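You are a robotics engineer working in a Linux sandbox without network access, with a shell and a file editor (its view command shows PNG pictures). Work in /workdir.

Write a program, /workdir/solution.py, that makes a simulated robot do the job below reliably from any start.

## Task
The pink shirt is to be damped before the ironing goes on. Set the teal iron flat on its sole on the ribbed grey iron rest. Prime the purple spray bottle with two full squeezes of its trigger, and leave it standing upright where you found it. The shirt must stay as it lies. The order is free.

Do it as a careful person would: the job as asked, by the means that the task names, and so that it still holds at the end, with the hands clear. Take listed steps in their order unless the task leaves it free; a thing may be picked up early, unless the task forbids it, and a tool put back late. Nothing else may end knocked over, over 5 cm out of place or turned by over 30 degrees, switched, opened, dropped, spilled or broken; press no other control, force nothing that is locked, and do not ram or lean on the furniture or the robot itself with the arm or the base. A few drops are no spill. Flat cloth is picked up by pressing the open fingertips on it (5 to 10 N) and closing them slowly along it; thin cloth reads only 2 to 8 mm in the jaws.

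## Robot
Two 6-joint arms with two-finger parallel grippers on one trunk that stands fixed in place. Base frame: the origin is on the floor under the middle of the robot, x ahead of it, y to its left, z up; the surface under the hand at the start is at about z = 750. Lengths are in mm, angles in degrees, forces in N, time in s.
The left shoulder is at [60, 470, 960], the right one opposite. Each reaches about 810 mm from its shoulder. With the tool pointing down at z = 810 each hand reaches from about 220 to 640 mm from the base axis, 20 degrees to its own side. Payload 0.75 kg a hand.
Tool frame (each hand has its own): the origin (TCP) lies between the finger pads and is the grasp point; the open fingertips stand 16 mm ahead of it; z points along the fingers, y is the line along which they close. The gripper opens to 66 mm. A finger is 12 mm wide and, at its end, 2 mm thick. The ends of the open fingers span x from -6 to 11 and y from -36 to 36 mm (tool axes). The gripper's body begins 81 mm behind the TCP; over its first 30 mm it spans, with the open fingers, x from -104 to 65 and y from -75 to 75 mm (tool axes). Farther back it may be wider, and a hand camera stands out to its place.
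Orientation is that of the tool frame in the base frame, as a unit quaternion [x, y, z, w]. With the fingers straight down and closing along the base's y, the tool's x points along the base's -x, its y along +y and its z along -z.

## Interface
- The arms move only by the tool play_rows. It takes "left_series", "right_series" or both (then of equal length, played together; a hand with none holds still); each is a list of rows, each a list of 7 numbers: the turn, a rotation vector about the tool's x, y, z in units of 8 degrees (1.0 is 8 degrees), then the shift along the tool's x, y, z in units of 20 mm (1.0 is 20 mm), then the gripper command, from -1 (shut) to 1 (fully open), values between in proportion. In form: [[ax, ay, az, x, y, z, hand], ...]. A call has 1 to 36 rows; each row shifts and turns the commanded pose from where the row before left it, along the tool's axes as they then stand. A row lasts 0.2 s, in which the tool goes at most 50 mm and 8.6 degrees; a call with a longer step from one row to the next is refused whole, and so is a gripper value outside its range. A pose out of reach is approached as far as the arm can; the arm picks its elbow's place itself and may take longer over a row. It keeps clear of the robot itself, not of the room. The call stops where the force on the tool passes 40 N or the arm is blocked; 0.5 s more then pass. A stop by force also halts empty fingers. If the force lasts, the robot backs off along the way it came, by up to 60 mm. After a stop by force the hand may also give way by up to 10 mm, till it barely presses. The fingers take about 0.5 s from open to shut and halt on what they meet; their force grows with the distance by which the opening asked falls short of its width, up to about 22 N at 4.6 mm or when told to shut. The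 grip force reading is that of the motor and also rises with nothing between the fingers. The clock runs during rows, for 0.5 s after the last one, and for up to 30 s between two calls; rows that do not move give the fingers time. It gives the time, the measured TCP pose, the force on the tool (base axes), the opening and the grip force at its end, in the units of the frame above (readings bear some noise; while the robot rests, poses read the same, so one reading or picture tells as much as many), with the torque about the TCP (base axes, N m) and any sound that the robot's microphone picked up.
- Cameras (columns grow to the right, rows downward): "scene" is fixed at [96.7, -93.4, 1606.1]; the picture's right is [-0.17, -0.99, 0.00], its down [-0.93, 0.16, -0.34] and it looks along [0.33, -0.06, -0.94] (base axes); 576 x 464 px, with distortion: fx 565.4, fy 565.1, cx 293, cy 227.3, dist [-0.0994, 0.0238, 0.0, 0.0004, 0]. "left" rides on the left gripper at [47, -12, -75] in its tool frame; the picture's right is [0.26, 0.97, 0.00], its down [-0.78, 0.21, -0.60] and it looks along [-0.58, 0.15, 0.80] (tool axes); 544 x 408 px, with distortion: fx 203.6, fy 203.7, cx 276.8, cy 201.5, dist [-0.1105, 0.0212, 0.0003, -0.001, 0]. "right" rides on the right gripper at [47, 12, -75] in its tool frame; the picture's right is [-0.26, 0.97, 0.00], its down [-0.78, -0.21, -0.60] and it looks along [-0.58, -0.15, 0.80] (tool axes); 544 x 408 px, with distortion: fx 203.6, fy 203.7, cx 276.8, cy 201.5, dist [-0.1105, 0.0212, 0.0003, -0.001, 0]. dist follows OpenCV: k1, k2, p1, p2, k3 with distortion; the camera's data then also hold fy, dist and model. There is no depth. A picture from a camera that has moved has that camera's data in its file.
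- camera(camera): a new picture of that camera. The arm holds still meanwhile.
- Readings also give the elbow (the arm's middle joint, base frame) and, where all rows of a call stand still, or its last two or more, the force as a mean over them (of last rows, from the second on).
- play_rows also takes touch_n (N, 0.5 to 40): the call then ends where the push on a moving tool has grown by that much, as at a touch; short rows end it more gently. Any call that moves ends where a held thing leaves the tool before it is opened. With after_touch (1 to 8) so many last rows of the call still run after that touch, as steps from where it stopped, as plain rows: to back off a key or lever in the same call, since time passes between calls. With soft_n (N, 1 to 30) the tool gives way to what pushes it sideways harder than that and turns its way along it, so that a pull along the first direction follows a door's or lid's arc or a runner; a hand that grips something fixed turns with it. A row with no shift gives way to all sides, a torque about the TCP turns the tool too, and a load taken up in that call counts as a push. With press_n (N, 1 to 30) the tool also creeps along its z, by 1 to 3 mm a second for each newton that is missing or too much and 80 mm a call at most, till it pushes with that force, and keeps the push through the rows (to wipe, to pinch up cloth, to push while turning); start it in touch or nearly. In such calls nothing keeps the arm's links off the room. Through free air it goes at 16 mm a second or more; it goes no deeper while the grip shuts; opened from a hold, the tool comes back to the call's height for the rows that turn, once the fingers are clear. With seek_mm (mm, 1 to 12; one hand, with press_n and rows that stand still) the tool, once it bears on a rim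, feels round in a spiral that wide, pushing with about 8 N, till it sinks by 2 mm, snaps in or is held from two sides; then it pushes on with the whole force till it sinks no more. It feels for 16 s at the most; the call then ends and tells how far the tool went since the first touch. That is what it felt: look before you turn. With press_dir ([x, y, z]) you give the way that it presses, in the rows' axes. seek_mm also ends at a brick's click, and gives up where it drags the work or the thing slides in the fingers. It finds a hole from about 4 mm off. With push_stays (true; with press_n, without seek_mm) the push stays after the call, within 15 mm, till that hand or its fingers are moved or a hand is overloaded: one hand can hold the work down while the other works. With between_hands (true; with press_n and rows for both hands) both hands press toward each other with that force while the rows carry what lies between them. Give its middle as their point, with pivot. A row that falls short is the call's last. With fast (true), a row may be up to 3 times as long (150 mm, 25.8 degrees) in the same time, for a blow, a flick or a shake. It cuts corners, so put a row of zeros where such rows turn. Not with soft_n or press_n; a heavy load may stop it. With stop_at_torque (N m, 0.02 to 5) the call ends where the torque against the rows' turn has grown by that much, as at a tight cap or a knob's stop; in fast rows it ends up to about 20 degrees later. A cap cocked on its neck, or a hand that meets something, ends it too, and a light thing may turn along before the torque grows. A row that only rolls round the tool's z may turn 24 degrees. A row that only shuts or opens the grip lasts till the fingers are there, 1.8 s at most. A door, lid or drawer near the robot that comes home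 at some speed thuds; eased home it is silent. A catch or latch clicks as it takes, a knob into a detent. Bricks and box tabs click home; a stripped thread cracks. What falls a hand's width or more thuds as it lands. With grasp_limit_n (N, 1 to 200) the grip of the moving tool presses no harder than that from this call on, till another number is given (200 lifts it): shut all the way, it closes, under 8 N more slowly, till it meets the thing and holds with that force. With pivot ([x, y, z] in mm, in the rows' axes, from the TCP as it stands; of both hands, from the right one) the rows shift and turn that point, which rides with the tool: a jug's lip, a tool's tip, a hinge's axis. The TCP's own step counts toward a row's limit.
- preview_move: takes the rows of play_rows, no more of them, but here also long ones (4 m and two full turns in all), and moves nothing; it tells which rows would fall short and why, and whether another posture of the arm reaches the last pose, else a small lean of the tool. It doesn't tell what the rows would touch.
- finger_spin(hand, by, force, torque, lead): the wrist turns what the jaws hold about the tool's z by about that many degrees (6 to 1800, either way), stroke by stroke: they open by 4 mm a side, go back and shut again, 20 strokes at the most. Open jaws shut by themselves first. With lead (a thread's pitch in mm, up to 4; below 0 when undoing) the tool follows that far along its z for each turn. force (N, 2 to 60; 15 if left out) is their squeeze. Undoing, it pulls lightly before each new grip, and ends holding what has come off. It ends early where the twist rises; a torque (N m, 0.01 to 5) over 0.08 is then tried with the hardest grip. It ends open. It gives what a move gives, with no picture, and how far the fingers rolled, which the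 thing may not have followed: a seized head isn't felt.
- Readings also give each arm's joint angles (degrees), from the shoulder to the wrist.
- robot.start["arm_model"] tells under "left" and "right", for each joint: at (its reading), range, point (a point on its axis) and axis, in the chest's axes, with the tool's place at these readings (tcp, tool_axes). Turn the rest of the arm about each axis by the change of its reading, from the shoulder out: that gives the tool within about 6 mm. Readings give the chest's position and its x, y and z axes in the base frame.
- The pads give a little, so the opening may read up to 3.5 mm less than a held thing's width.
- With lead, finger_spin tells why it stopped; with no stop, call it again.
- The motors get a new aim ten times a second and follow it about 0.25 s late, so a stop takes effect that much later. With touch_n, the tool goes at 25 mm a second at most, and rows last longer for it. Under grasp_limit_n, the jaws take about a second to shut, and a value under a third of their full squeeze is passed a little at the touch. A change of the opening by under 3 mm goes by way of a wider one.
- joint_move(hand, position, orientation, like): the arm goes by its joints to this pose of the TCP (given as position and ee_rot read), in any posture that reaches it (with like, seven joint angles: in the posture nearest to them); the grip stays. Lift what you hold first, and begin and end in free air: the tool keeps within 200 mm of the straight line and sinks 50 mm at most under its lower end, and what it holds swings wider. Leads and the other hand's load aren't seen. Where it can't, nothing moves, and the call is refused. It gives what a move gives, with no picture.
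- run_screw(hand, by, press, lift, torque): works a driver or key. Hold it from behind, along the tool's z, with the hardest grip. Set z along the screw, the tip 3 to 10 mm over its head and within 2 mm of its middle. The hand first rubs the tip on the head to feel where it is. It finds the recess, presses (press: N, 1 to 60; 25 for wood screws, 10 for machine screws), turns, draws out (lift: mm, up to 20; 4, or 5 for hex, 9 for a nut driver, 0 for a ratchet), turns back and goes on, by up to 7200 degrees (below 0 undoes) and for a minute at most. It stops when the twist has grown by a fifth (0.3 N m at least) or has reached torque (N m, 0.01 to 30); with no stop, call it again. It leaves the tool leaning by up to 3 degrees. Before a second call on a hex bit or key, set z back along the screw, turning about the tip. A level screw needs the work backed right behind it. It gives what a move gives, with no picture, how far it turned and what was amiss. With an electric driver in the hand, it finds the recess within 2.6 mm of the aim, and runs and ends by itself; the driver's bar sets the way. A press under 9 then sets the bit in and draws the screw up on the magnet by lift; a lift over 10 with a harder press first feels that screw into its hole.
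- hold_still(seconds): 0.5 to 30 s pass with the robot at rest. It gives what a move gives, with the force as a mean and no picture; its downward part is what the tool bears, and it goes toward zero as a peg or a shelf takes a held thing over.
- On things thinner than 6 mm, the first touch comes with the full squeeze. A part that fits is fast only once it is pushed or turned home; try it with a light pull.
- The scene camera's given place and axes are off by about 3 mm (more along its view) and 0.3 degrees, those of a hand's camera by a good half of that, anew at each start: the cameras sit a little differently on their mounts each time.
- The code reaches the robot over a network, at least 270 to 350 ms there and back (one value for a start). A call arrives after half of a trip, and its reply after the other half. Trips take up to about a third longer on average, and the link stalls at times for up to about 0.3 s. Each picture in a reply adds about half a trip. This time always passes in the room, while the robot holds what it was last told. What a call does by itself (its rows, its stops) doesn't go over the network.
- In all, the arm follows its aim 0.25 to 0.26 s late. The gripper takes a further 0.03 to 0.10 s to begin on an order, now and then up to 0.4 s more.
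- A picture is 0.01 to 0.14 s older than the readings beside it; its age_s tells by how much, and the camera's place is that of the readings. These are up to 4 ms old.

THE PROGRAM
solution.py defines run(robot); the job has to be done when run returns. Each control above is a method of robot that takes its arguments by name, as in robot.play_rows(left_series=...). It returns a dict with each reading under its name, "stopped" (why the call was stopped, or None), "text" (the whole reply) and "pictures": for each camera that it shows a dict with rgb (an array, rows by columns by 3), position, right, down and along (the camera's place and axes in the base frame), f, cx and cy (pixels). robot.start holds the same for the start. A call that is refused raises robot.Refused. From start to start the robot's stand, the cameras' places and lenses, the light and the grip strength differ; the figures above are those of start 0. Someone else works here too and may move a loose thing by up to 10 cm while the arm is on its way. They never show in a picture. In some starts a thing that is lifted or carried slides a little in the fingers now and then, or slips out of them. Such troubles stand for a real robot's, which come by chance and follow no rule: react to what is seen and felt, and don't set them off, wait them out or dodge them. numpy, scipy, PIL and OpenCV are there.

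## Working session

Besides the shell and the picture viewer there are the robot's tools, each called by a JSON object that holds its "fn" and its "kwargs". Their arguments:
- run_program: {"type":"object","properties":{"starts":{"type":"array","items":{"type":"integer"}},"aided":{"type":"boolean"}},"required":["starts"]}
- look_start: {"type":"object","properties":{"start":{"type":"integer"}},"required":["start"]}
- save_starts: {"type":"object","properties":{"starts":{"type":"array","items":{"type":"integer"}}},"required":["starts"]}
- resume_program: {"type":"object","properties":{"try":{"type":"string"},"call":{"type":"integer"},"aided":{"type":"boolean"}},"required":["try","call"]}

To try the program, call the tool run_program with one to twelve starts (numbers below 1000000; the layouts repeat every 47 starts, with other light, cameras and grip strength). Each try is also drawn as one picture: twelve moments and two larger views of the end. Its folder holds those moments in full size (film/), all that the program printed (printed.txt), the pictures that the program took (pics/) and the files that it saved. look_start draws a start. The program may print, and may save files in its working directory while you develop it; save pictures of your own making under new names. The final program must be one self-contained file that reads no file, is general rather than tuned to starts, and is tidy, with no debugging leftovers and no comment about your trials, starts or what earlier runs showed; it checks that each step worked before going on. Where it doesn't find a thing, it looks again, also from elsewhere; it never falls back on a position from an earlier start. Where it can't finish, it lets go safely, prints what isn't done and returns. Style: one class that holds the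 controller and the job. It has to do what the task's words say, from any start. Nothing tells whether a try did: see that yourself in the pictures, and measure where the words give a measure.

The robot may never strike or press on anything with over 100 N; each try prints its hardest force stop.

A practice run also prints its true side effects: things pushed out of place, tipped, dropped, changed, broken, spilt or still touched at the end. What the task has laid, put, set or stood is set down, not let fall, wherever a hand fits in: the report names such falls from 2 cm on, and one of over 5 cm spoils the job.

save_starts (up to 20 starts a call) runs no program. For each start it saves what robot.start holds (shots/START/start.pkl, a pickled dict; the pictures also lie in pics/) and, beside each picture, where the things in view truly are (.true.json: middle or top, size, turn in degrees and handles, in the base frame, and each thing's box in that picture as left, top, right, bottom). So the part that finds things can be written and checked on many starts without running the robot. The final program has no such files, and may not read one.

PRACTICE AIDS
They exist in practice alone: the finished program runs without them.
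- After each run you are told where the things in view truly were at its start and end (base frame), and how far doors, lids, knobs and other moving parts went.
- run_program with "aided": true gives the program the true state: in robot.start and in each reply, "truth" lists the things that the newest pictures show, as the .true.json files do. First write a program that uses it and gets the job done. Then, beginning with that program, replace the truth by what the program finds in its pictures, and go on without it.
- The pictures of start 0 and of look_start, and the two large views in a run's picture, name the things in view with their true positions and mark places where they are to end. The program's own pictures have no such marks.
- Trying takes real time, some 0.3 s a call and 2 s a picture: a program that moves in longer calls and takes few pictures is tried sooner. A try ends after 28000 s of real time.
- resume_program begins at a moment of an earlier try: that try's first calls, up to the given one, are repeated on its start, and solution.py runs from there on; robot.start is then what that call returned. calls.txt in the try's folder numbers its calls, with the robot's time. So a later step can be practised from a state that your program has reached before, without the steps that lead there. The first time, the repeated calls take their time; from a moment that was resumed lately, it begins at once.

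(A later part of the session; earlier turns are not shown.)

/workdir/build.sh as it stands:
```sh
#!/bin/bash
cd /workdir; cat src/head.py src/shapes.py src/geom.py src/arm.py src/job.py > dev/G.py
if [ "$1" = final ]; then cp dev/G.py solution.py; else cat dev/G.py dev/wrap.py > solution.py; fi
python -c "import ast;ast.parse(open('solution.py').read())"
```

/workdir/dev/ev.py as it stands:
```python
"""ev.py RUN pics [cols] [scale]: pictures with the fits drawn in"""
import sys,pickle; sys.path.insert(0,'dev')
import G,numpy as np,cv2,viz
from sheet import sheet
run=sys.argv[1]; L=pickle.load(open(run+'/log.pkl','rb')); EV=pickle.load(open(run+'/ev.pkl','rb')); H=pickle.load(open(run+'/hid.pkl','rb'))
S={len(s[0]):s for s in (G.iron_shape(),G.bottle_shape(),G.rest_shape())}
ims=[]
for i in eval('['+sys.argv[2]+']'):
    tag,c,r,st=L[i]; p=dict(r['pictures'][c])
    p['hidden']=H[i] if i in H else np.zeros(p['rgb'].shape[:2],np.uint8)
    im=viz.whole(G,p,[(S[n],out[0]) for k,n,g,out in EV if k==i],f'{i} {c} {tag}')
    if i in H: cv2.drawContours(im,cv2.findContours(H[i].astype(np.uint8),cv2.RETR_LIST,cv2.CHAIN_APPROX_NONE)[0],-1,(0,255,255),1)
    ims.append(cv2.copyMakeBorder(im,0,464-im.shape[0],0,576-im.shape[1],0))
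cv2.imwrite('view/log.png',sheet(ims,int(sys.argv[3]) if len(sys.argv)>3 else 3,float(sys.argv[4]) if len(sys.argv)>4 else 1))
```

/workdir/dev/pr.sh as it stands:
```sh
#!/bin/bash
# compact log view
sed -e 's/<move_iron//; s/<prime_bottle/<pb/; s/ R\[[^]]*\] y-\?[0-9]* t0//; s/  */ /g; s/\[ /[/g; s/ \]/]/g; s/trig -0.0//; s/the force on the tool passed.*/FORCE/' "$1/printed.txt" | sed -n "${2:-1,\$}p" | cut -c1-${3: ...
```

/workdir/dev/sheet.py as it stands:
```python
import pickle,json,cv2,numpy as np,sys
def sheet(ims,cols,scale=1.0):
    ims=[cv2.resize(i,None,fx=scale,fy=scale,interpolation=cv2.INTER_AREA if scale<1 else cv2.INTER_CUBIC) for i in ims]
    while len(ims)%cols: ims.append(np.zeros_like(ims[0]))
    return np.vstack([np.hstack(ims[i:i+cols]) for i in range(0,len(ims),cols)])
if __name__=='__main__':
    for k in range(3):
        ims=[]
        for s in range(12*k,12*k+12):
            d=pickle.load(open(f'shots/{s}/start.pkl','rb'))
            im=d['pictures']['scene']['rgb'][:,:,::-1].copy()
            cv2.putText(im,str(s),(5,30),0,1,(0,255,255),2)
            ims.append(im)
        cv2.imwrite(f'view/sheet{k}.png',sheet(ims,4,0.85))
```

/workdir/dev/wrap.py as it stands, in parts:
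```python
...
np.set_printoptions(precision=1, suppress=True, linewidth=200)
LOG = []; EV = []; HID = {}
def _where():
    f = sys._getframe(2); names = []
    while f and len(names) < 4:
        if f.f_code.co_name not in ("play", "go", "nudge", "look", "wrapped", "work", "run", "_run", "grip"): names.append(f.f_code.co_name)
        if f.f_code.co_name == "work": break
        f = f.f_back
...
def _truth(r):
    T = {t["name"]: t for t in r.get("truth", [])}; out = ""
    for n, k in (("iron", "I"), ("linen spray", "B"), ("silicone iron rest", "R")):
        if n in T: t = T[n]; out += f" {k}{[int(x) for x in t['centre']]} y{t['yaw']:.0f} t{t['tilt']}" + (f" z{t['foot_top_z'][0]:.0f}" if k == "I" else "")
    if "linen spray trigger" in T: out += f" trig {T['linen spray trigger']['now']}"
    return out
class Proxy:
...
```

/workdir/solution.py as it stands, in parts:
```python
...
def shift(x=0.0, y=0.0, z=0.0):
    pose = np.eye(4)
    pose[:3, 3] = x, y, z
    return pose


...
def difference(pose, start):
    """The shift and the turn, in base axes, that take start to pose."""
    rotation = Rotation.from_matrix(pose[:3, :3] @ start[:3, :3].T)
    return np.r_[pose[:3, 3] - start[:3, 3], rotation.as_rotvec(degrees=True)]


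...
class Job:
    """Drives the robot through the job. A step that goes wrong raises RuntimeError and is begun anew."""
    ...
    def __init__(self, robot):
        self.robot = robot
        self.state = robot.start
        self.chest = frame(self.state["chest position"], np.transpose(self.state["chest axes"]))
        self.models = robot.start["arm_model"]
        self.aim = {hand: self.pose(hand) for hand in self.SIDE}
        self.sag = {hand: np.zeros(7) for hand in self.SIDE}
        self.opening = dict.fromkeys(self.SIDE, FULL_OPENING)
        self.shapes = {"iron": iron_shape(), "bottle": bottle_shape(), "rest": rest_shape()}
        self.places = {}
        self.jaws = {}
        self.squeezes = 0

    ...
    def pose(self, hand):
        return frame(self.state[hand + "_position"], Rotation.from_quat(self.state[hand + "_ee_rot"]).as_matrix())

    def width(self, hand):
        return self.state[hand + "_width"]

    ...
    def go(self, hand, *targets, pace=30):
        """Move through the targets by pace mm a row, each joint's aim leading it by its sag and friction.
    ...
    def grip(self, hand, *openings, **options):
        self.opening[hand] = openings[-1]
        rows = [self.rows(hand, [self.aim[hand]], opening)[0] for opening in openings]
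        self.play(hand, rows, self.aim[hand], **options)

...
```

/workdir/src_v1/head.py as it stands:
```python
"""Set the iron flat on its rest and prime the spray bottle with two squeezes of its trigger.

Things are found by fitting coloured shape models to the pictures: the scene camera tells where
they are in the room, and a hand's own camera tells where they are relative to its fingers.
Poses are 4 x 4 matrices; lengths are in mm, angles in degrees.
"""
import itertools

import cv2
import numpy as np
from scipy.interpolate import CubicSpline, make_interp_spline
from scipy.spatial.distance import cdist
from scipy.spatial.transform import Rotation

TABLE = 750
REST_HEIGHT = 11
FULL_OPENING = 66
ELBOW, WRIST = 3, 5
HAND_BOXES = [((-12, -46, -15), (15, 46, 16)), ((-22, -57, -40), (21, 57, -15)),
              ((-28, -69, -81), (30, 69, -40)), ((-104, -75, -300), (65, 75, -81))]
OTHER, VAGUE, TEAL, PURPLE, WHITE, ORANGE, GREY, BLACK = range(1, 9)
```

```bash
cd /workdir; dev/pr.sh runs/018_start16 1,300 260 | grep -A200 "PLAN ('" | sed 's/I\[[^]]*\] y-\?[0-9]* t[0-9]* z[0-9]*//' | grep -v "settled" | cut -c1-190 | head -64; python dev/ev.py runs/018_start16 9,10,11,12,13,14 3 1
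```

```text
PLAN ('left', 1, 0)
 . 76.9 prime_bottle l n22 [386.4 47.9 906.2] F [-1 5 2] w 66.0 0.0 [73.3 43.6 97. -103.6 79.9 143.1]  B[500, 58, 862] y-90 t0  
PIC 5 left prime_bottle  B[500, 58, 862] y-90 t0 
 track [503.1 54.8 754.1] yaw 92.5 tilt 2.6 share 0.97 change [1.1 8.3 4.2 -1.8 2. 2.9]
 jaws in bottle [-6.4 122. 147.9 -2.5 -0.7 -2.7] off [0. 0. 0.]
 . 80.9 settle<pb l n13 [440.8 70.5 900.7] F [2 0 -1] w 66.0 0.0 [66.3 44.6 93.6 -103.3 75.8 141.5]  B[500, 58, 862] y-90 t0  
PIC 6 left prime_bottle  B[500, 58, 862] y-90 t0 
 track [504.6 53.7 755.5] yaw 91.9 tilt 2.4 share 0.90 change [1.5 -1.1 1.3 -0.1 -0.5 -0.6]
 jaws in bottle [11.3 65.6 145.8 0.5 0.2 2.5] off [-1.7 -2.9 1.2]
 . 84.0 settle<pb l n9 [469.2 71.9 903.6] F [0 -2 -2] w 66.0 0.0 [63. 45.7 91.1 -106.4 73.3 140.5]  B[500, 58, 862] y-90 t0  
 . 85.6 settle<pb l n4 [471.3 74.6 901.6] F [-2 2 -2] w 66.0 0.1 [62.6 45.7 91.4 -106.6 72.9 141.]  B[500, 58, 862] y-90 t0  
 . 87.2 settle<pb l n4 [471.7 73.7 902.9] F [-1 2 -2] w 66.0 0.1 [62.6 45.7 91.2 -106.6 72.9 140.9]  B[500, 58, 862] y-90 t0  
PIC 7 left prime_bottle  B[500, 58, 862] y-90 t0 
 track [506.5 52.5 755.9] yaw 92.1 tilt 2.1 share 0.87 change [1.8 -1.2 0.4 -0. -0.7 0.2]
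 jaws in bottle [14.7 34.4 148.8 0.8 0.1 1.7] off [-1.6 -2.8 1.3]
 . 89.4 settle<pb l n4 [472. 72.1 905.4] F [-2 4 1] w 66.0 0.1 [62.7 46.1 90.4 -106.9 73.9 140.9]  B[500, 58, 862] y-90 t0  
 . 91.0 settle<pb l n4 [471.1 72.9 903.] F [-4 10 2] w 66.0 0.0 [62.7 46.1 90.8 -106.8 73.7 140.9]  B[500, 58, 862] y-90 t0  
PIC 8 left prime_bottle  B[500, 58, 862] y-90 t0 
 track [507. 52.5 755.9] yaw 92.0 tilt 2.0 share 0.82 change [0.5 0.1 -0. 0. -0.1 -0.1]
 jaws in bottle [13.7 35.3 149. 0.2 -0.1 2.] off [-1.6 -2.9 1.2]
 . 94.2 settle<pb l n9 [505.8 73.3 902.3] F [-1 1 0] w 66.0 0.1 [59. 48.4 85.8 -108.9 70.4 139.1]  B[500, 58, 862] y-90 t0  
 . 95.8 settle<pb l n4 [506.4 75.6 901.] F [-4 7 1] w 66.0 0.1 [58.8 48.4 86.2 -109.2 70.4 139.6]  B[500, 58, 862] y-90 t0  
 . 97.4 settle<pb l n4 [506.5 75.5 901.4] F [-3 6 0] w 66.0 0.0 [58.8 48.4 86.2 -109.1 70.5 139.3]  B[500, 58, 862] y-90 t0  
PIC 9 left prime_bottle  B[500, 58, 862] y-90 t0 
 track [508.5 52.3 755.5] yaw 91.9 tilt 1.8 share 0.89 change [1.6 -0.2 -0.4 0.2 -0.7 -0.]
 jaws in bottle [15.8 -0.4 148.1 0.9 -0.2 2.3] off [-1.6 -2.9 1.2]
 . 99.6 settle<pb l n4 [506.3 74.4 903.4] F [-2 5 1] w 66.0 0.1 [58.9 48.6 86.1 -110.1 71.1 140.1]  B[500, 58, 862] y-90 t0  
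 . 101.8 settle<pb l n7 [506.5 73.3 910.6] F [7 -9 -5] w 66.0 0.1 [58.9 47.7 86.1 -109.8 70.8 139.]  B[500, 58, 862] y-90 t0  
 . 103.6 settle<pb l n5 [506.6 73.2 915.8] F [-2 5 0] w 66.0 0.1 [58.9 47.1 86.2 -109.6 70.6 138.3]  B[500, 58, 862] y-90 t0  
 . 105.2 settle<pb l n4 [506.4 74. 914.7] F [1 -3 -4] w 66.0 0.0 [58.9 47.1 86.1 -109.1 70.6 138.4]  B[500, 58, 862] y-90 t0  
PIC 10 left prime_bottle  B[500, 58, 862] y-90 t0 
 track [507.5 51. 756.2] yaw 92.1 tilt 2.1 share 0.86 change [-1. -1.3 0.7 -0.3 0.3 0.2]
 jaws in bottle [14.4 -0.4 160.8 -0.1 -0.1 2.1] off [-1.6 -2.9 1.2]
 . 107.6 prime_bottle l n1 [505.5 73.6 914.6] F [1 -4 1] w 48.4 17.2 [59.1 47.1 86. -108.8 70.7 138.6]  B[499, 64, 863] y-90 t2 trig 20.0 ['heard: click']
 . 108.8 prime_bottle l n1 [506.1 74. 914.7] F [0 0 -2] w 65.7 0.5 [59. 47.1 86.1 -108.9 70.6 138.2]  B[498, 62, 864] y-90 t2  
PIC 11 left prime_bottle  B[498, 62, 864] y-90 t2 
 track [506.6 58.8 757.4] yaw 92.3 tilt 0.2 share 0.82 change [-1.9 6.4 1.9 1.7 0.1 0.4]
 jaws in bottle [12.2 -1.7 159. 0.2 1.8 1.9] off [-1.6 -2.9 1.2]
 . 110.7 prime_bottle l n1 [505.7 73.4 915.] F [1 -4 0] w 48.3 11.8 [59. 47.1 86.1 -109. 70.6 138.9]  B[498, 66, 865] y-91 t4 trig 19.0 ['heard: click']
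 . 111.9 prime_bottle l n1 [505.9 74. 915.1] F [1 -2 -2] w 66.2 0.0 [59. 47.1 86.1 -108.9 70.7 138.4]  B[498, 66, 865] y-91 t5  
PIC 12 left prime_bottle  B[498, 66, 865] y-91 t5 
 track [504.6 67.7 758.2] yaw 91.4 tilt 2.8 share 0.78 change [-4. 15.4 2.7 4.5 0.8 -0.5]
 jaws in bottle [11.2 -1.4 158.2 -0.3 4.9 3.] off [-1.6 -2.9 1.2]
 . 114.7 settle<pb l n7 [505.6 80. 905.9] F [1 -1 -1] w 66.2 0.0 [58.5 47.1 88.1 -110.3 70.4 136.]  B[498, 70, 864] y-91 t3  
 . 116.3 settle<pb l n4 [504. 77.9 905.7] F [0 -1 -3] w 66.2 0.0 [58.8 47.3 87.9 -110.3 70.6 135.6]  B[497, 68, 865] y-91 t4  
PIC 13 left prime_bottle  B[497, 68, 865] y-91 t4 
 track [505.8 68.7 757.4] yaw 91.1 tilt 1.8 share 0.84 change [1.2 1. -0.8 -1. -0.9 -0.3]
 jaws in bottle [10.9 -0.7 149.4 0.8 -1.2 2.3] off [-1.6 -2.9 1.2]
 . 118.7 settle<pb l n5 [503.2 82.3 904.2] F [-2 2 0] w 66.2 0.1 [58.6 47.3 89.2 -111.8 71.4 138.6]  B[497, 71, 864] y-91 t2  
PIC 14 left prime_bottle  B[497, 71, 864] y-91 t2 
 track [505.3 68.7 756.8] yaw 91.2 tilt 0.4 share 0.80 change [-0.5 0. -0.6 -1.6 -0. 0.1]
 jaws in bottle [11.3 -0.5 148.9 -0.3 -1.4 1.9] off [-1.6 -2.9 1.2]
 . 123.0 settle<pb l n15 [467.3 83.6 898.6] F [1 -1 -5] w 66.2 0.0 [62.4 45.5 94.5 -109.4 74.7 142.4]  B[485, 77, 862] y-71 t0  
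 . 124.9 settle<pb l n5 [467.2 84.1 899.1] F [-1 2 -3] w 66.2 0.0 [62.4 45.4 94.6 -109.2 74.8 142.3]  B[485, 77, 862] y-71 t0  
 . 126.5 settle<pb l n4 [467.4 83.5 900.2] F [-1 -2 -6] w 66.2 0.1 [62.4 45.4 94.5 -109.4 74.8 141.9]  B[486, 76, 863] y-71 t0  
 . 129.3 withdraw<pb l n9 [418.3 80.1 904.9] F [0 0 -3] w 66.2 0.1 [68.4 42.8 99.4 -105.1 79.4 143.3]  B[480, 78, 862] y-62 t0  
 . 134.4 withdraw<pb l n21 [296.2 490.1 1086.] F [1 0 -4] w 66.2 0.1 [-5.7 -22.5 107.6 1. 95.6 -5.5]   
PIC 15 scene overviews<survey  
 search 3 [421.1 -188.6 757.5] yaw 91.6 tilt 0.0 share 0.90
 search 4 [486.3 66.6 750.] yaw 117.4 tilt 0.0 share 0.88
 search 7 [411.1 -183.3 750.] yaw 90.0 tilt 0.0 share 0.63
done 2
```

View /workdir/view/log.png

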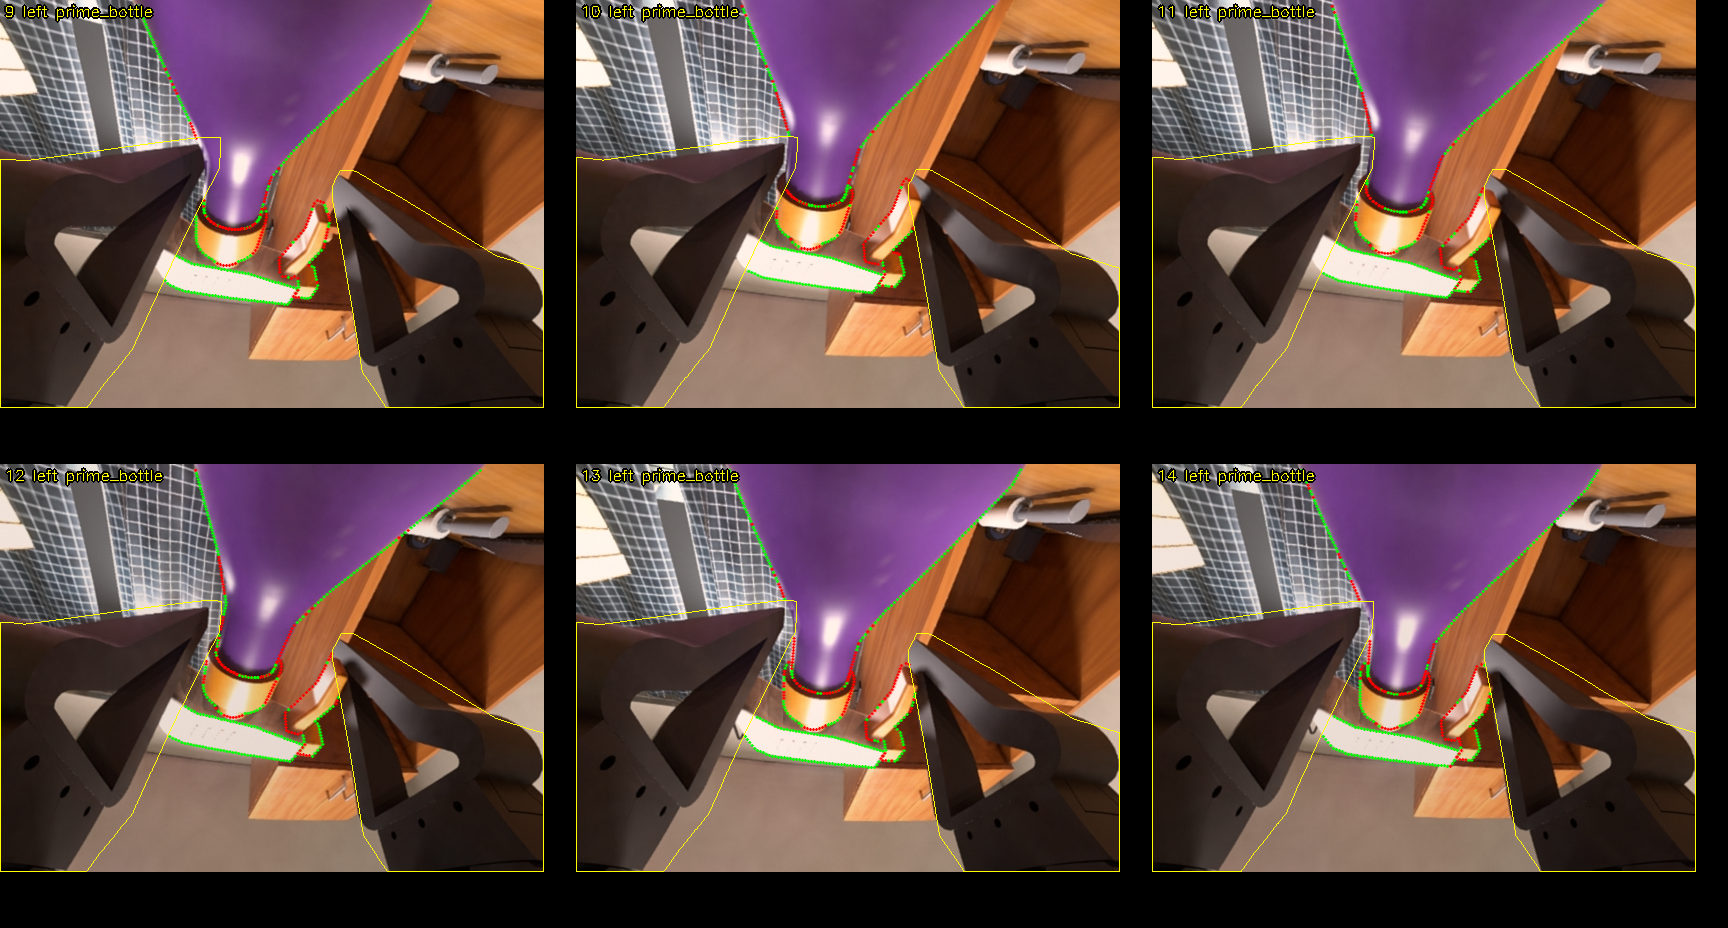

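```bash
cd /workdir; cat dev/e13.py; grep -n "" runs/018_start16/calls.txt | sed -n 40,56p | cut -c1-150; for s in 10 11 12 13 14 15 16 17 18 19 20 21; do echo start $s; dev/pr.sh runs/018_start$s 1,400 260 | grep -E "^ \. [0-9.]+ prime_bottle l n1 |Setback" | sed 's/I\[[^]]*\] y-\?[0-9]* t[0-9]* z[0-9]*//; s/\[[^]]*\] F/F/; s/\[[-0-9. ]*\]  *B/B/' | cut -c1-150; done
```

```text
def run(robot):
    global J
    J = Job(Proxy(robot)); J.survey(); hand, grasp, way = J.plan_iron(); J.take_iron(hand, grasp)
    sag = J.sag[hand].copy(); print("sag", sag); T0 = J.pose(hand); E = np.eye(7)
    def level(q):
        # joints with shoulder and elbow as in q, and the tool turned as at first
        w = lambda a: carry(J.chest, arm_pose(J.models[hand], a)[1][WRIST])
        return next(J.trace(hand, [shift(*(w(q) - w(Q0))) @ T0]))[0]
    Q0 = J.joints(hand)
    def series(name, steps):
        # steps: (elbow move, shoulder lag, elbow lag)
        q0 = J.joints(hand); A = []
        for de, ls, le in steps:
            s = sag.copy(); s[1] = ls; s[3] = le
            A.append(J.pose_at(hand, level(q0 + de * E[3]) + s))
        A = through([J.aim[hand]] + A, 45, 8)
        try: J.play(hand, J.rows(hand, A, 0), A[-1])
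        except RuntimeError as e: print("STOP")
        q = J.joints(hand); qa = next(J.trace(hand, [J.aim[hand]]))[0]; st = J.state
        pose, pts, axes = arm_pose(J.models[hand], q); F = np.array(st[hand + "_contact_force"])
        print("      ", name, "moved", np.round((q - q0)[[1, 3]], 2).tolist(), "lag", (qa - q)[[1, 3]], "dist", round(np.linalg.norm(J.aim[hand][:3, 3] - J.pose(hand)[:3, 3])), "tau", (np.cross(axes, pts[5] - pts) @ F / 1000)[[1, 3]])
    series("lift", [(-1, -2, -0.5), (-2, -3, -1), (-3, -3, -1), (-4, -3, -1), (-5, -3, -1), (-5, -3, -1), (-5, -3, -0.4)])
    e0 = J.joints(hand)[3]
    for peak in (4.5, 5.2, 6, 6.8, 7.6, 8.4):
        series(f"peak {peak}", [(-0.3, -3.8, -1), (-0.7, -peak, -1), (-1.1, -peak, -1), (-1.5, -peak, -1), (-1.9, -peak, -1), (-2.2, -3.5, -1), (-2.2, -3.5, -0.4)])
        d = e0 + (Q0[1] - J.joints(hand)[1]) * 1.8 - J.joints(hand)[3]
        series("fold", [(d * k, -3, 0.2) for k in (0.25, 0.5, 0.75, 1, 1)] + [(d, -3, -0.4)])
    for low in (2, 1.5, 1, 0.5, 0):
        series(f"low {low}", [(0, -low, -0.4)] * 4)
    series("down", [(d, -0.8, 0.4) for d in (1, 2, 3, 3, 3)])
    J.grip(hand, 54)
40:40 87.5 s camera
41:41 89.4 s play_rows
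42:42 91.0 s play_rows
43:43 91.3 s camera
44:44 94.2 s play_rows
45:45 95.8 s play_rows
46:46 97.4 s play_rows
47:47 97.7 s camera
48:48 99.6 s play_rows
49:49 101.8 s play_rows
50:50 103.6 s play_rows
51:51 105.2 s play_rows
52:52 105.5 s camera
53:53 107.6 s play_rows
54:54 108.8 s play_rows
55:55 109.1 s camera
56:56 110.7 s play_rows
start 10
 . 95.0 prime_bottle l n1 F [-4 7 -1] w 48.8 19.8 B[499, 64, 863] y-90 t1 trig 20.0 ['heard: click']
 . 97.1 prime_bottle l n1 F [-1 3 0] w 65.7 0.2 B[499, 62, 864] y-90 t2  
 . 99.6 prime_bottle l n1 F [-1 3 0] w 46.6 18.8 B[498, 68, 865] y-91 t4 trig 20.0 ['heard: click']
 . 100.8 prime_bottle l n1 F [-2 4 2] w 65.9 0.5 B[499, 66, 865] y-91 t5  
start 11
 . 99.0 prime_bottle l n1 F [0 0 1] w 49.9 12.1 B[500, 113, 863] y-91 t2 trig 18.3 ['heard: click']
 . 100.3 prime_bottle l n1 F [1 0 -3] w 66.0 0.4 B[500, 111, 862] y-91 t0  
 . 102.7 prime_bottle l n1 F [0 0 0] w 48.1 17.3 B[499, 115, 864] y-91 t3 trig 20.0 ['heard: click']
 . 104.0 prime_bottle l n1 F [1 0 -2] w 66.0 0.2 B[499, 112, 863] y-90 t1  
start 12
 . 111.8 prime_bottle l n1 F [4 -5 -1] w 48.4 17.9 B[449, 15, 863] y-90 t2 trig 20.0 ['heard: click']
 . 113.0 prime_bottle l n1 F [3 -6 -4] w 66.1 0.0 B[448, 13, 863] y-88 t1  
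 . 115.6 prime_bottle l n1 F [-2 2 -1] w 47.8 16.0 B[447, 17, 864] y-87 t3 trig 20.0 ['heard: click']
 . 116.8 prime_bottle l n1 F [-3 9 0] w 65.5 0.4 B[448, 15, 865] y-87 t4  
start 13
 . 125.6 prime_bottle l n1 F [0 -1 0] w 48.9 20.8 B[550, 114, 863] y-90 t1 trig 20.0 ['heard: click']
 . 126.9 prime_bottle l n1 F [1 -1 -2] w 66.3 0.8 B[550, 113, 864] y-91 t2  
 . 129.4 prime_bottle l n1 F [1 0 1] w 47.3 20.3 B[550, 119, 865] y-92 t5 trig 20.0 ['heard: click']
 . 130.7 prime_bottle l n1 F [-4 5 -1] w 66.2 0.0 B[550, 116, 865] y-91 t5  
start 14
 . 97.6 prime_bottle l n1 F [6 -6 0] w 48.5 17.1 B[550, 64, 863] y-90 t1 trig 20.0 ['heard: click']
 . 98.8 prime_bottle l n1 F [5 -9 -6] w 66.0 0.1 B[550, 63, 863] y-90 t1  
 . 101.8 prime_bottle l n1 F [0 -1 -1] w 47.3 16.7 B[549, 68, 865] y-91 t4 trig 20.0 ['heard: click']
 . 103.5 prime_bottle l n1 F [1 -1 -2] w 66.0 0.0 B[549, 67, 865] y-91 t4  
start 15
 . 138.9 prime_bottle l n1 F [-2 5 -1] w 48.1 18.5 B[450, 65, 864] y-90 t2 trig 20.0 ['heard: click']
 . 140.2 prime_bottle l n1 F [-2 4 -1] w 66.1 0.0 B[444, 64, 864] y-87 t3  
 . 143.3 prime_bottle l n1 F [-2 4 1] w 46.3 19.7 B[445, 69, 865] y-87 t5 trig 20.0 ['heard: click']
 . 144.5 prime_bottle l n1 F [-1 5 -1] w 66.0 0.1 B[447, 66, 865] y-88 t4  
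start 16
 . 107.6 prime_bottle l n1 F [1 -4 1] w 48.4 17.2 B[499, 64, 863] y-90 t2 trig 20.0 ['heard: click']
 . 108.8 prime_bottle l n1 F [0 0 -2] w 65.7 0.5 B[498, 62, 864] y-90 t2  
 . 110.7 prime_bottle l n1 F [1 -4 0] w 48.3 11.8 B[498, 66, 865] y-91 t4 trig 19.0 ['heard: click']
 . 111.9 prime_bottle l n1 F [1 -2 -2] w 66.2 0.0 B[498, 66, 865] y-91 t5  
start 17
 . 95.3 prime_bottle l n1 F [0 0 0] w 48.5 19.7 B[499, 113, 864] y-91 t2 trig 20.0 ['heard: click']
 . 96.6 prime_bottle l n1 F [0 1 -2] w 65.5 0.7 B[499, 112, 864] y-91 t3  
 . 99.5 prime_bottle l n1 F [-1 0 0] w 47.2 19.4 B[498, 116, 865] y-92 t4 trig 20.0 ['heard: click']
 . 100.9 prime_bottle l n1 F [0 0 -3] w 65.9 0.1 B[498, 115, 865] y-92 t5  
start 18
 . 93.7 prime_bottle l n1 F [-1 3 1] w 48.2 19.4 B[449, 15, 864] y-90 t2 trig 20.0 ['heard: click']
 . 94.7 prime_bottle l n1 F [-2 2 -2] w 66.0 0.2 B[449, 12, 863] y-90 t1  
 . 97.2 prime_bottle l n1 F [0 2 -1] w 47.4 18.6 B[448, 18, 865] y-91 t5 trig 20.0 ['heard: click']
 . 98.4 prime_bottle l n1 F [-1 3 -2] w 66.0 0.1 B[448, 16, 865] y-91 t5  
start 19
Setback: stopped in row 6 (right hand): the held thing left the tool; the commanded pose is now the measured one
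Setback: stopped in row 5 (right hand): FORCE
 . 183.0 prime_bottle l n1 F [-1 1 0] w 48.7 13.9 B[549, 114, 863] y-91 t1 trig 20.0 ['heard: click']
 . 184.2 prime_bottle l n1 F [-1 1 -1] w 65.7 0.1 B[549, 112, 863] y-91 t1  
 . 186.4 prime_bottle l n1 F [0 2 0] w 47.7 18.3 B[549, 116, 864] y-92 t3 trig 20.0 ['heard: click']
 . 188.0 prime_bottle l n1 F [0 1 0] w 66.1 0.0 B[549, 114, 864] y-92 t3  
start 20
 . 96.5 prime_bottle l n1 F [-6 7 0] w 48.4 18.9 B[549, 63, 863] y-91 t1 trig 20.0 ['heard: click']
 . 97.7 prime_bottle l n1 F [0 1 -4] w 65.7 1.0 B[549, 62, 863] y-91 t2  
 . 100.2 prime_bottle l n1 F [-1 1 1] w 47.6 19.9 B[549, 66, 864] y-92 t3 trig 20.0 ['heard: click']
 . 101.9 prime_bottle l n1 F [-2 2 -2] w 65.7 0.1 B[548, 63, 864] y-92 t3  
start 21
 . 102.6 prime_bottle l n1 F [-2 4 0] w 48.9 19.2 B[450, 64, 863] y-91 t1 trig 20.0 ['heard: click']
 . 104.3 prime_bottle l n1 F [-2 3 1] w 65.7 0.7 B[449, 61, 862] y-90 t0  
 . 106.7 prime_bottle l n1 F [-1 4 1] w 48.8 19.2 B[449, 65, 863] y-92 t2 trig 20.0 ['heard: click']
 . 108.0 prime_bottle l n1 F [0 4 1] w 65.9 0.9 B[445, 62, 863] y-85 t1  
```

```bash
cd /workdir; python - <<'EOF'
s=open('dev/wrap.py').read()
s=s.replace('LOG = []; EV = []; HID = {}','''LOG = []; EV = []; HID = {}
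import builtins
_F = open("log.txt", "w")
def print(*a):
    builtins.print(*a, file=_F, flush=True)
    if str(a[0]).startswith(("Setback", "Not done", "The ", "RES")): builtins.print(*[str(x)[:150] for x in a])''')
open('dev/wrap.py','w').write(s)
s=open('dev/pr.sh').read().replace('"$1/printed.txt"','$( [ -f $1/log.txt ] && echo $1/log.txt || echo $1/printed.txt )')
open('dev/pr.sh','w').write(s)
EOF
python - <<'EOF'
import pickle
d=pickle.load(open('/workdir/shots/16/start.pkl','rb'))
open('/workdir/dev/model.py','w').write("MODEL = "+repr(d['arm_model'])+"\n")
EOF
cat > dev/e14.py <<'EOF'

def run(robot):
    global J
    robot.start.setdefault("arm_model", MODEL)
    J = Job(Proxy(robot)); h = "left"
    def res(tag): print("RES", tag, J.width(h), _truth(J.state).split("B")[1].split(" R")[0], _truth(J.state).split("trig")[1], "click" in J.state["text"])
    for i in range(4):
        J.grip(h, 0, 0, 0, grasp_limit_n=20); res("shut")
        J.grip(h, 51, 54.5, 58, 61.5, 66); res("open")
EOF
./build.sh; cat dev/model.py dev/e14.py >> solution.py
```

```text
(no output)
```

{"fn": "resume_program", "kwargs": {"try": "018_start16", "call": 52, "aided": true}}

```text
start 16: the program ran to its end; ended at 124 s after 8 calls; force stops 0; side effects: sprayer trigger is still touched; picture: runs/019_start16/film.png
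truly, at the start (base frame, mm): iron middle [510.0, -57.0, 817.0], turned 179.0 degrees; silicone iron rest middle [410.0, -180.0, 755.0], turned -90.0 degrees; linen spray trigger middle [500.0, 89.0, 930.0], turned to -0.0 degrees (shut 0.0, open 20.0); linen spray middle [500.0, 58.0, 862.0], turned -90.0 degrees; heat dial middle [525.0, -57.0, 817.0], turned to 0.0 degrees (shut 0.0, open 270.0); cord guard middle [652.0, -60.0, 842.0], turned to -10.0 degrees (shut -10.0, open 100.0); iron plug middle [360.0, -470.0, 755.0], turned 0.0 degrees; socket switch middle [432.0, -463.0, 752.0], turned to 12.0 degrees (shut -12.0, open 12.0)
truly, at the end (base frame, mm): iron middle [419.0, -186.0, 820.0], turned 92.0 degrees; silicone iron rest middle [409.0, -181.0, 755.0], turned -90.0 degrees; linen spray trigger middle [503.0, 88.0, 941.0], turned to -0.0 degrees (shut 0.0, open 20.0); linen spray middle [503.0, 72.0, 869.0], turned -89.0 degrees; heat dial middle [420.0, -201.0, 822.0], turned to 0.0 degrees (shut 0.0, open 270.0); cord guard middle [423.0, -325.0, 861.0], turned to -8.2 degrees (shut -10.0, open 100.0); iron plug middle [360.0, -470.0, 755.0], turned 0.0 degrees; phone middle [815.0, 148.0, 754.0], turned -87.0 degrees; socket switch middle [432.0, -463.0, 752.0], turned to 12.0 degrees (shut -12.0, open 12.0)
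truly, parts that move: linen spray trigger turns from 0 (shut) to 20 (open) degrees: -0 at the start, -0 to 20 on the way, -0 at the end; heat dial turns from 0 (shut) to 270 (open) degrees: 0 at the start, 0 to 0 on the way, 0 at the end; cord guard turns from -10 (shut) to 100 (open) degrees: -10 at the start, -10 to -7.7 on the way, -8.2 at the end; socket switch turns from -12 (shut) to 12 (open) degrees: 12 at the start, 12 to 12 on the way, 12 at the end
RES shut 48.6 [499, 64, 863] y-91 t1  20.0 True
RES open 66.3 [499, 62, 864] y-91 t2  -0.0 False
RES shut 46.9 [499, 67, 865] y-92 t4  20.0 True
RES open 66.0 [500, 67, 866] y-93 t7  -0.0 False
RES shut 46.1 [500, 71, 867] y-94 t8  20.0 True
RES open 65.8 [499, 69, 867] y-91 t9  -0.0 False
RES shut 45.7 [499, 73, 868] y-92 t10  20.0 True
RES open 65.8 [503, 72, 869] y-89 t12  -0.0 False
```

```bash
cd /workdir; cat > dev/e14.py <<'EOF'

def run(robot):
    global J
    robot.start.setdefault("arm_model", MODEL)
    J = Job(Proxy(robot)); h = "left"; T = J.pose(h)
    def res(tag): print("RES", tag, J.width(h), _truth(J.state).split("B")[1].split(" R")[0], _truth(J.state).split("trig")[1], "click" in J.state["text"], difference(J.pose(h), T)[:3])
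    J.grip(h, 66, grasp_limit_n=20)
    for i in range(4):
        J.opening[h] = 0; J.go(h, shift(y=-6) @ T, pace=6); res("sync")
        J.grip(h, 0, 0); res("shut")
        J.opening[h] = 66; J.go(h, T, pace=6); res("open")
EOF
./build.sh; cat dev/model.py dev/e14.py >> solution.py
```

```text
(no output)
```

{"fn": "resume_program", "kwargs": {"try": "018_start16", "call": 52, "aided": true}}

```text
start 16: the program ran to its end; ended at 125 s after 13 calls; force stops 0; side effects: sprayer trigger is still touched; picture: runs/020_start16/film.png
truly, at the start (base frame, mm): iron middle [510.0, -57.0, 817.0], turned 179.0 degrees; silicone iron rest middle [410.0, -180.0, 755.0], turned -90.0 degrees; linen spray trigger middle [500.0, 89.0, 930.0], turned to -0.0 degrees (shut 0.0, open 20.0); linen spray middle [500.0, 58.0, 862.0], turned -90.0 degrees; heat dial middle [525.0, -57.0, 817.0], turned to 0.0 degrees (shut 0.0, open 270.0); cord guard middle [652.0, -60.0, 842.0], turned to -10.0 degrees (shut -10.0, open 100.0); iron plug middle [360.0, -470.0, 755.0], turned 0.0 degrees; socket switch middle [432.0, -463.0, 752.0], turned to 12.0 degrees (shut -12.0, open 12.0)
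truly, at the end (base frame, mm): iron middle [419.0, -186.0, 820.0], turned 92.0 degrees; silicone iron rest middle [409.0, -181.0, 755.0], turned -90.0 degrees; linen spray trigger middle [490.0, 92.0, 930.0], turned to -0.0 degrees (shut 0.0, open 20.0); linen spray middle [493.0, 61.0, 862.0], turned -85.0 degrees; heat dial middle [420.0, -201.0, 822.0], turned to 0.0 degrees (shut 0.0, open 270.0); cord guard middle [423.0, -325.0, 861.0], turned to -8.2 degrees (shut -10.0, open 100.0); iron plug middle [360.0, -470.0, 755.0], turned 0.0 degrees; phone middle [815.0, 148.0, 754.0], turned -87.0 degrees; socket switch middle [432.0, -463.0, 752.0], turned to 12.0 degrees (shut -12.0, open 12.0)
truly, parts that move: linen spray trigger turns from 0 (shut) to 20 (open) degrees: -0 at the start, -0 to 20 on the way, -0 at the end; heat dial turns from 0 (shut) to 270 (open) degrees: 0 at the start, 0 to 0 on the way, 0 at the end; cord guard turns from -10 (shut) to 100 (open) degrees: -10 at the start, -10 to -8.2 on the way, -8.2 at the end; socket switch turns from -12 (shut) to 12 (open) degrees: 12 at the start, 12 to 12 on the way, 12 at the end
RES sync 48.7 [499, 60, 864] y-90 t2  20.0 True [-0.3 -5.2  0.8]
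RES shut 48.4 [499, 60, 864] y-90 t2  20.0 False [-0.3 -5.4  0.8]
RES open 65.4 [499, 61, 863] y-90 t2  -0.0 False [-0.3 -1.3 -1.2]
RES sync 46.7 [498, 62, 865] y-90 t5  20.0 True [-0.4 -5.9 -0.9]
RES shut 46.7 [498, 62, 865] y-90 t5  20.0 False [-0.4 -5.8 -0.9]
RES open 66.1 [499, 64, 864] y-91 t3  -0.0 False [ 0.7  0.5 -1.5]
RES sync 45.8 [498, 64, 866] y-92 t6  20.0 True [-0.6 -5.5 -1.4]
RES shut 45.7 [498, 64, 866] y-92 t6  20.0 False [-0.6 -5.5 -1.4]
RES open 65.7 [497, 64, 865] y-92 t4  -0.0 False [ 0.8 -0.6  1.4]
RES sync 46.7 [497, 64, 866] y-91 t6  20.0 True [ 0.1 -6.1  1. ]
RES shut 46.9 [496, 64, 866] y-91 t6  20.0 False [ 0. -6.  1.]
RES open 65.9 [493, 61, 862] y-85 t0  -0.0 False [-0.7  1.  -0.5]
```

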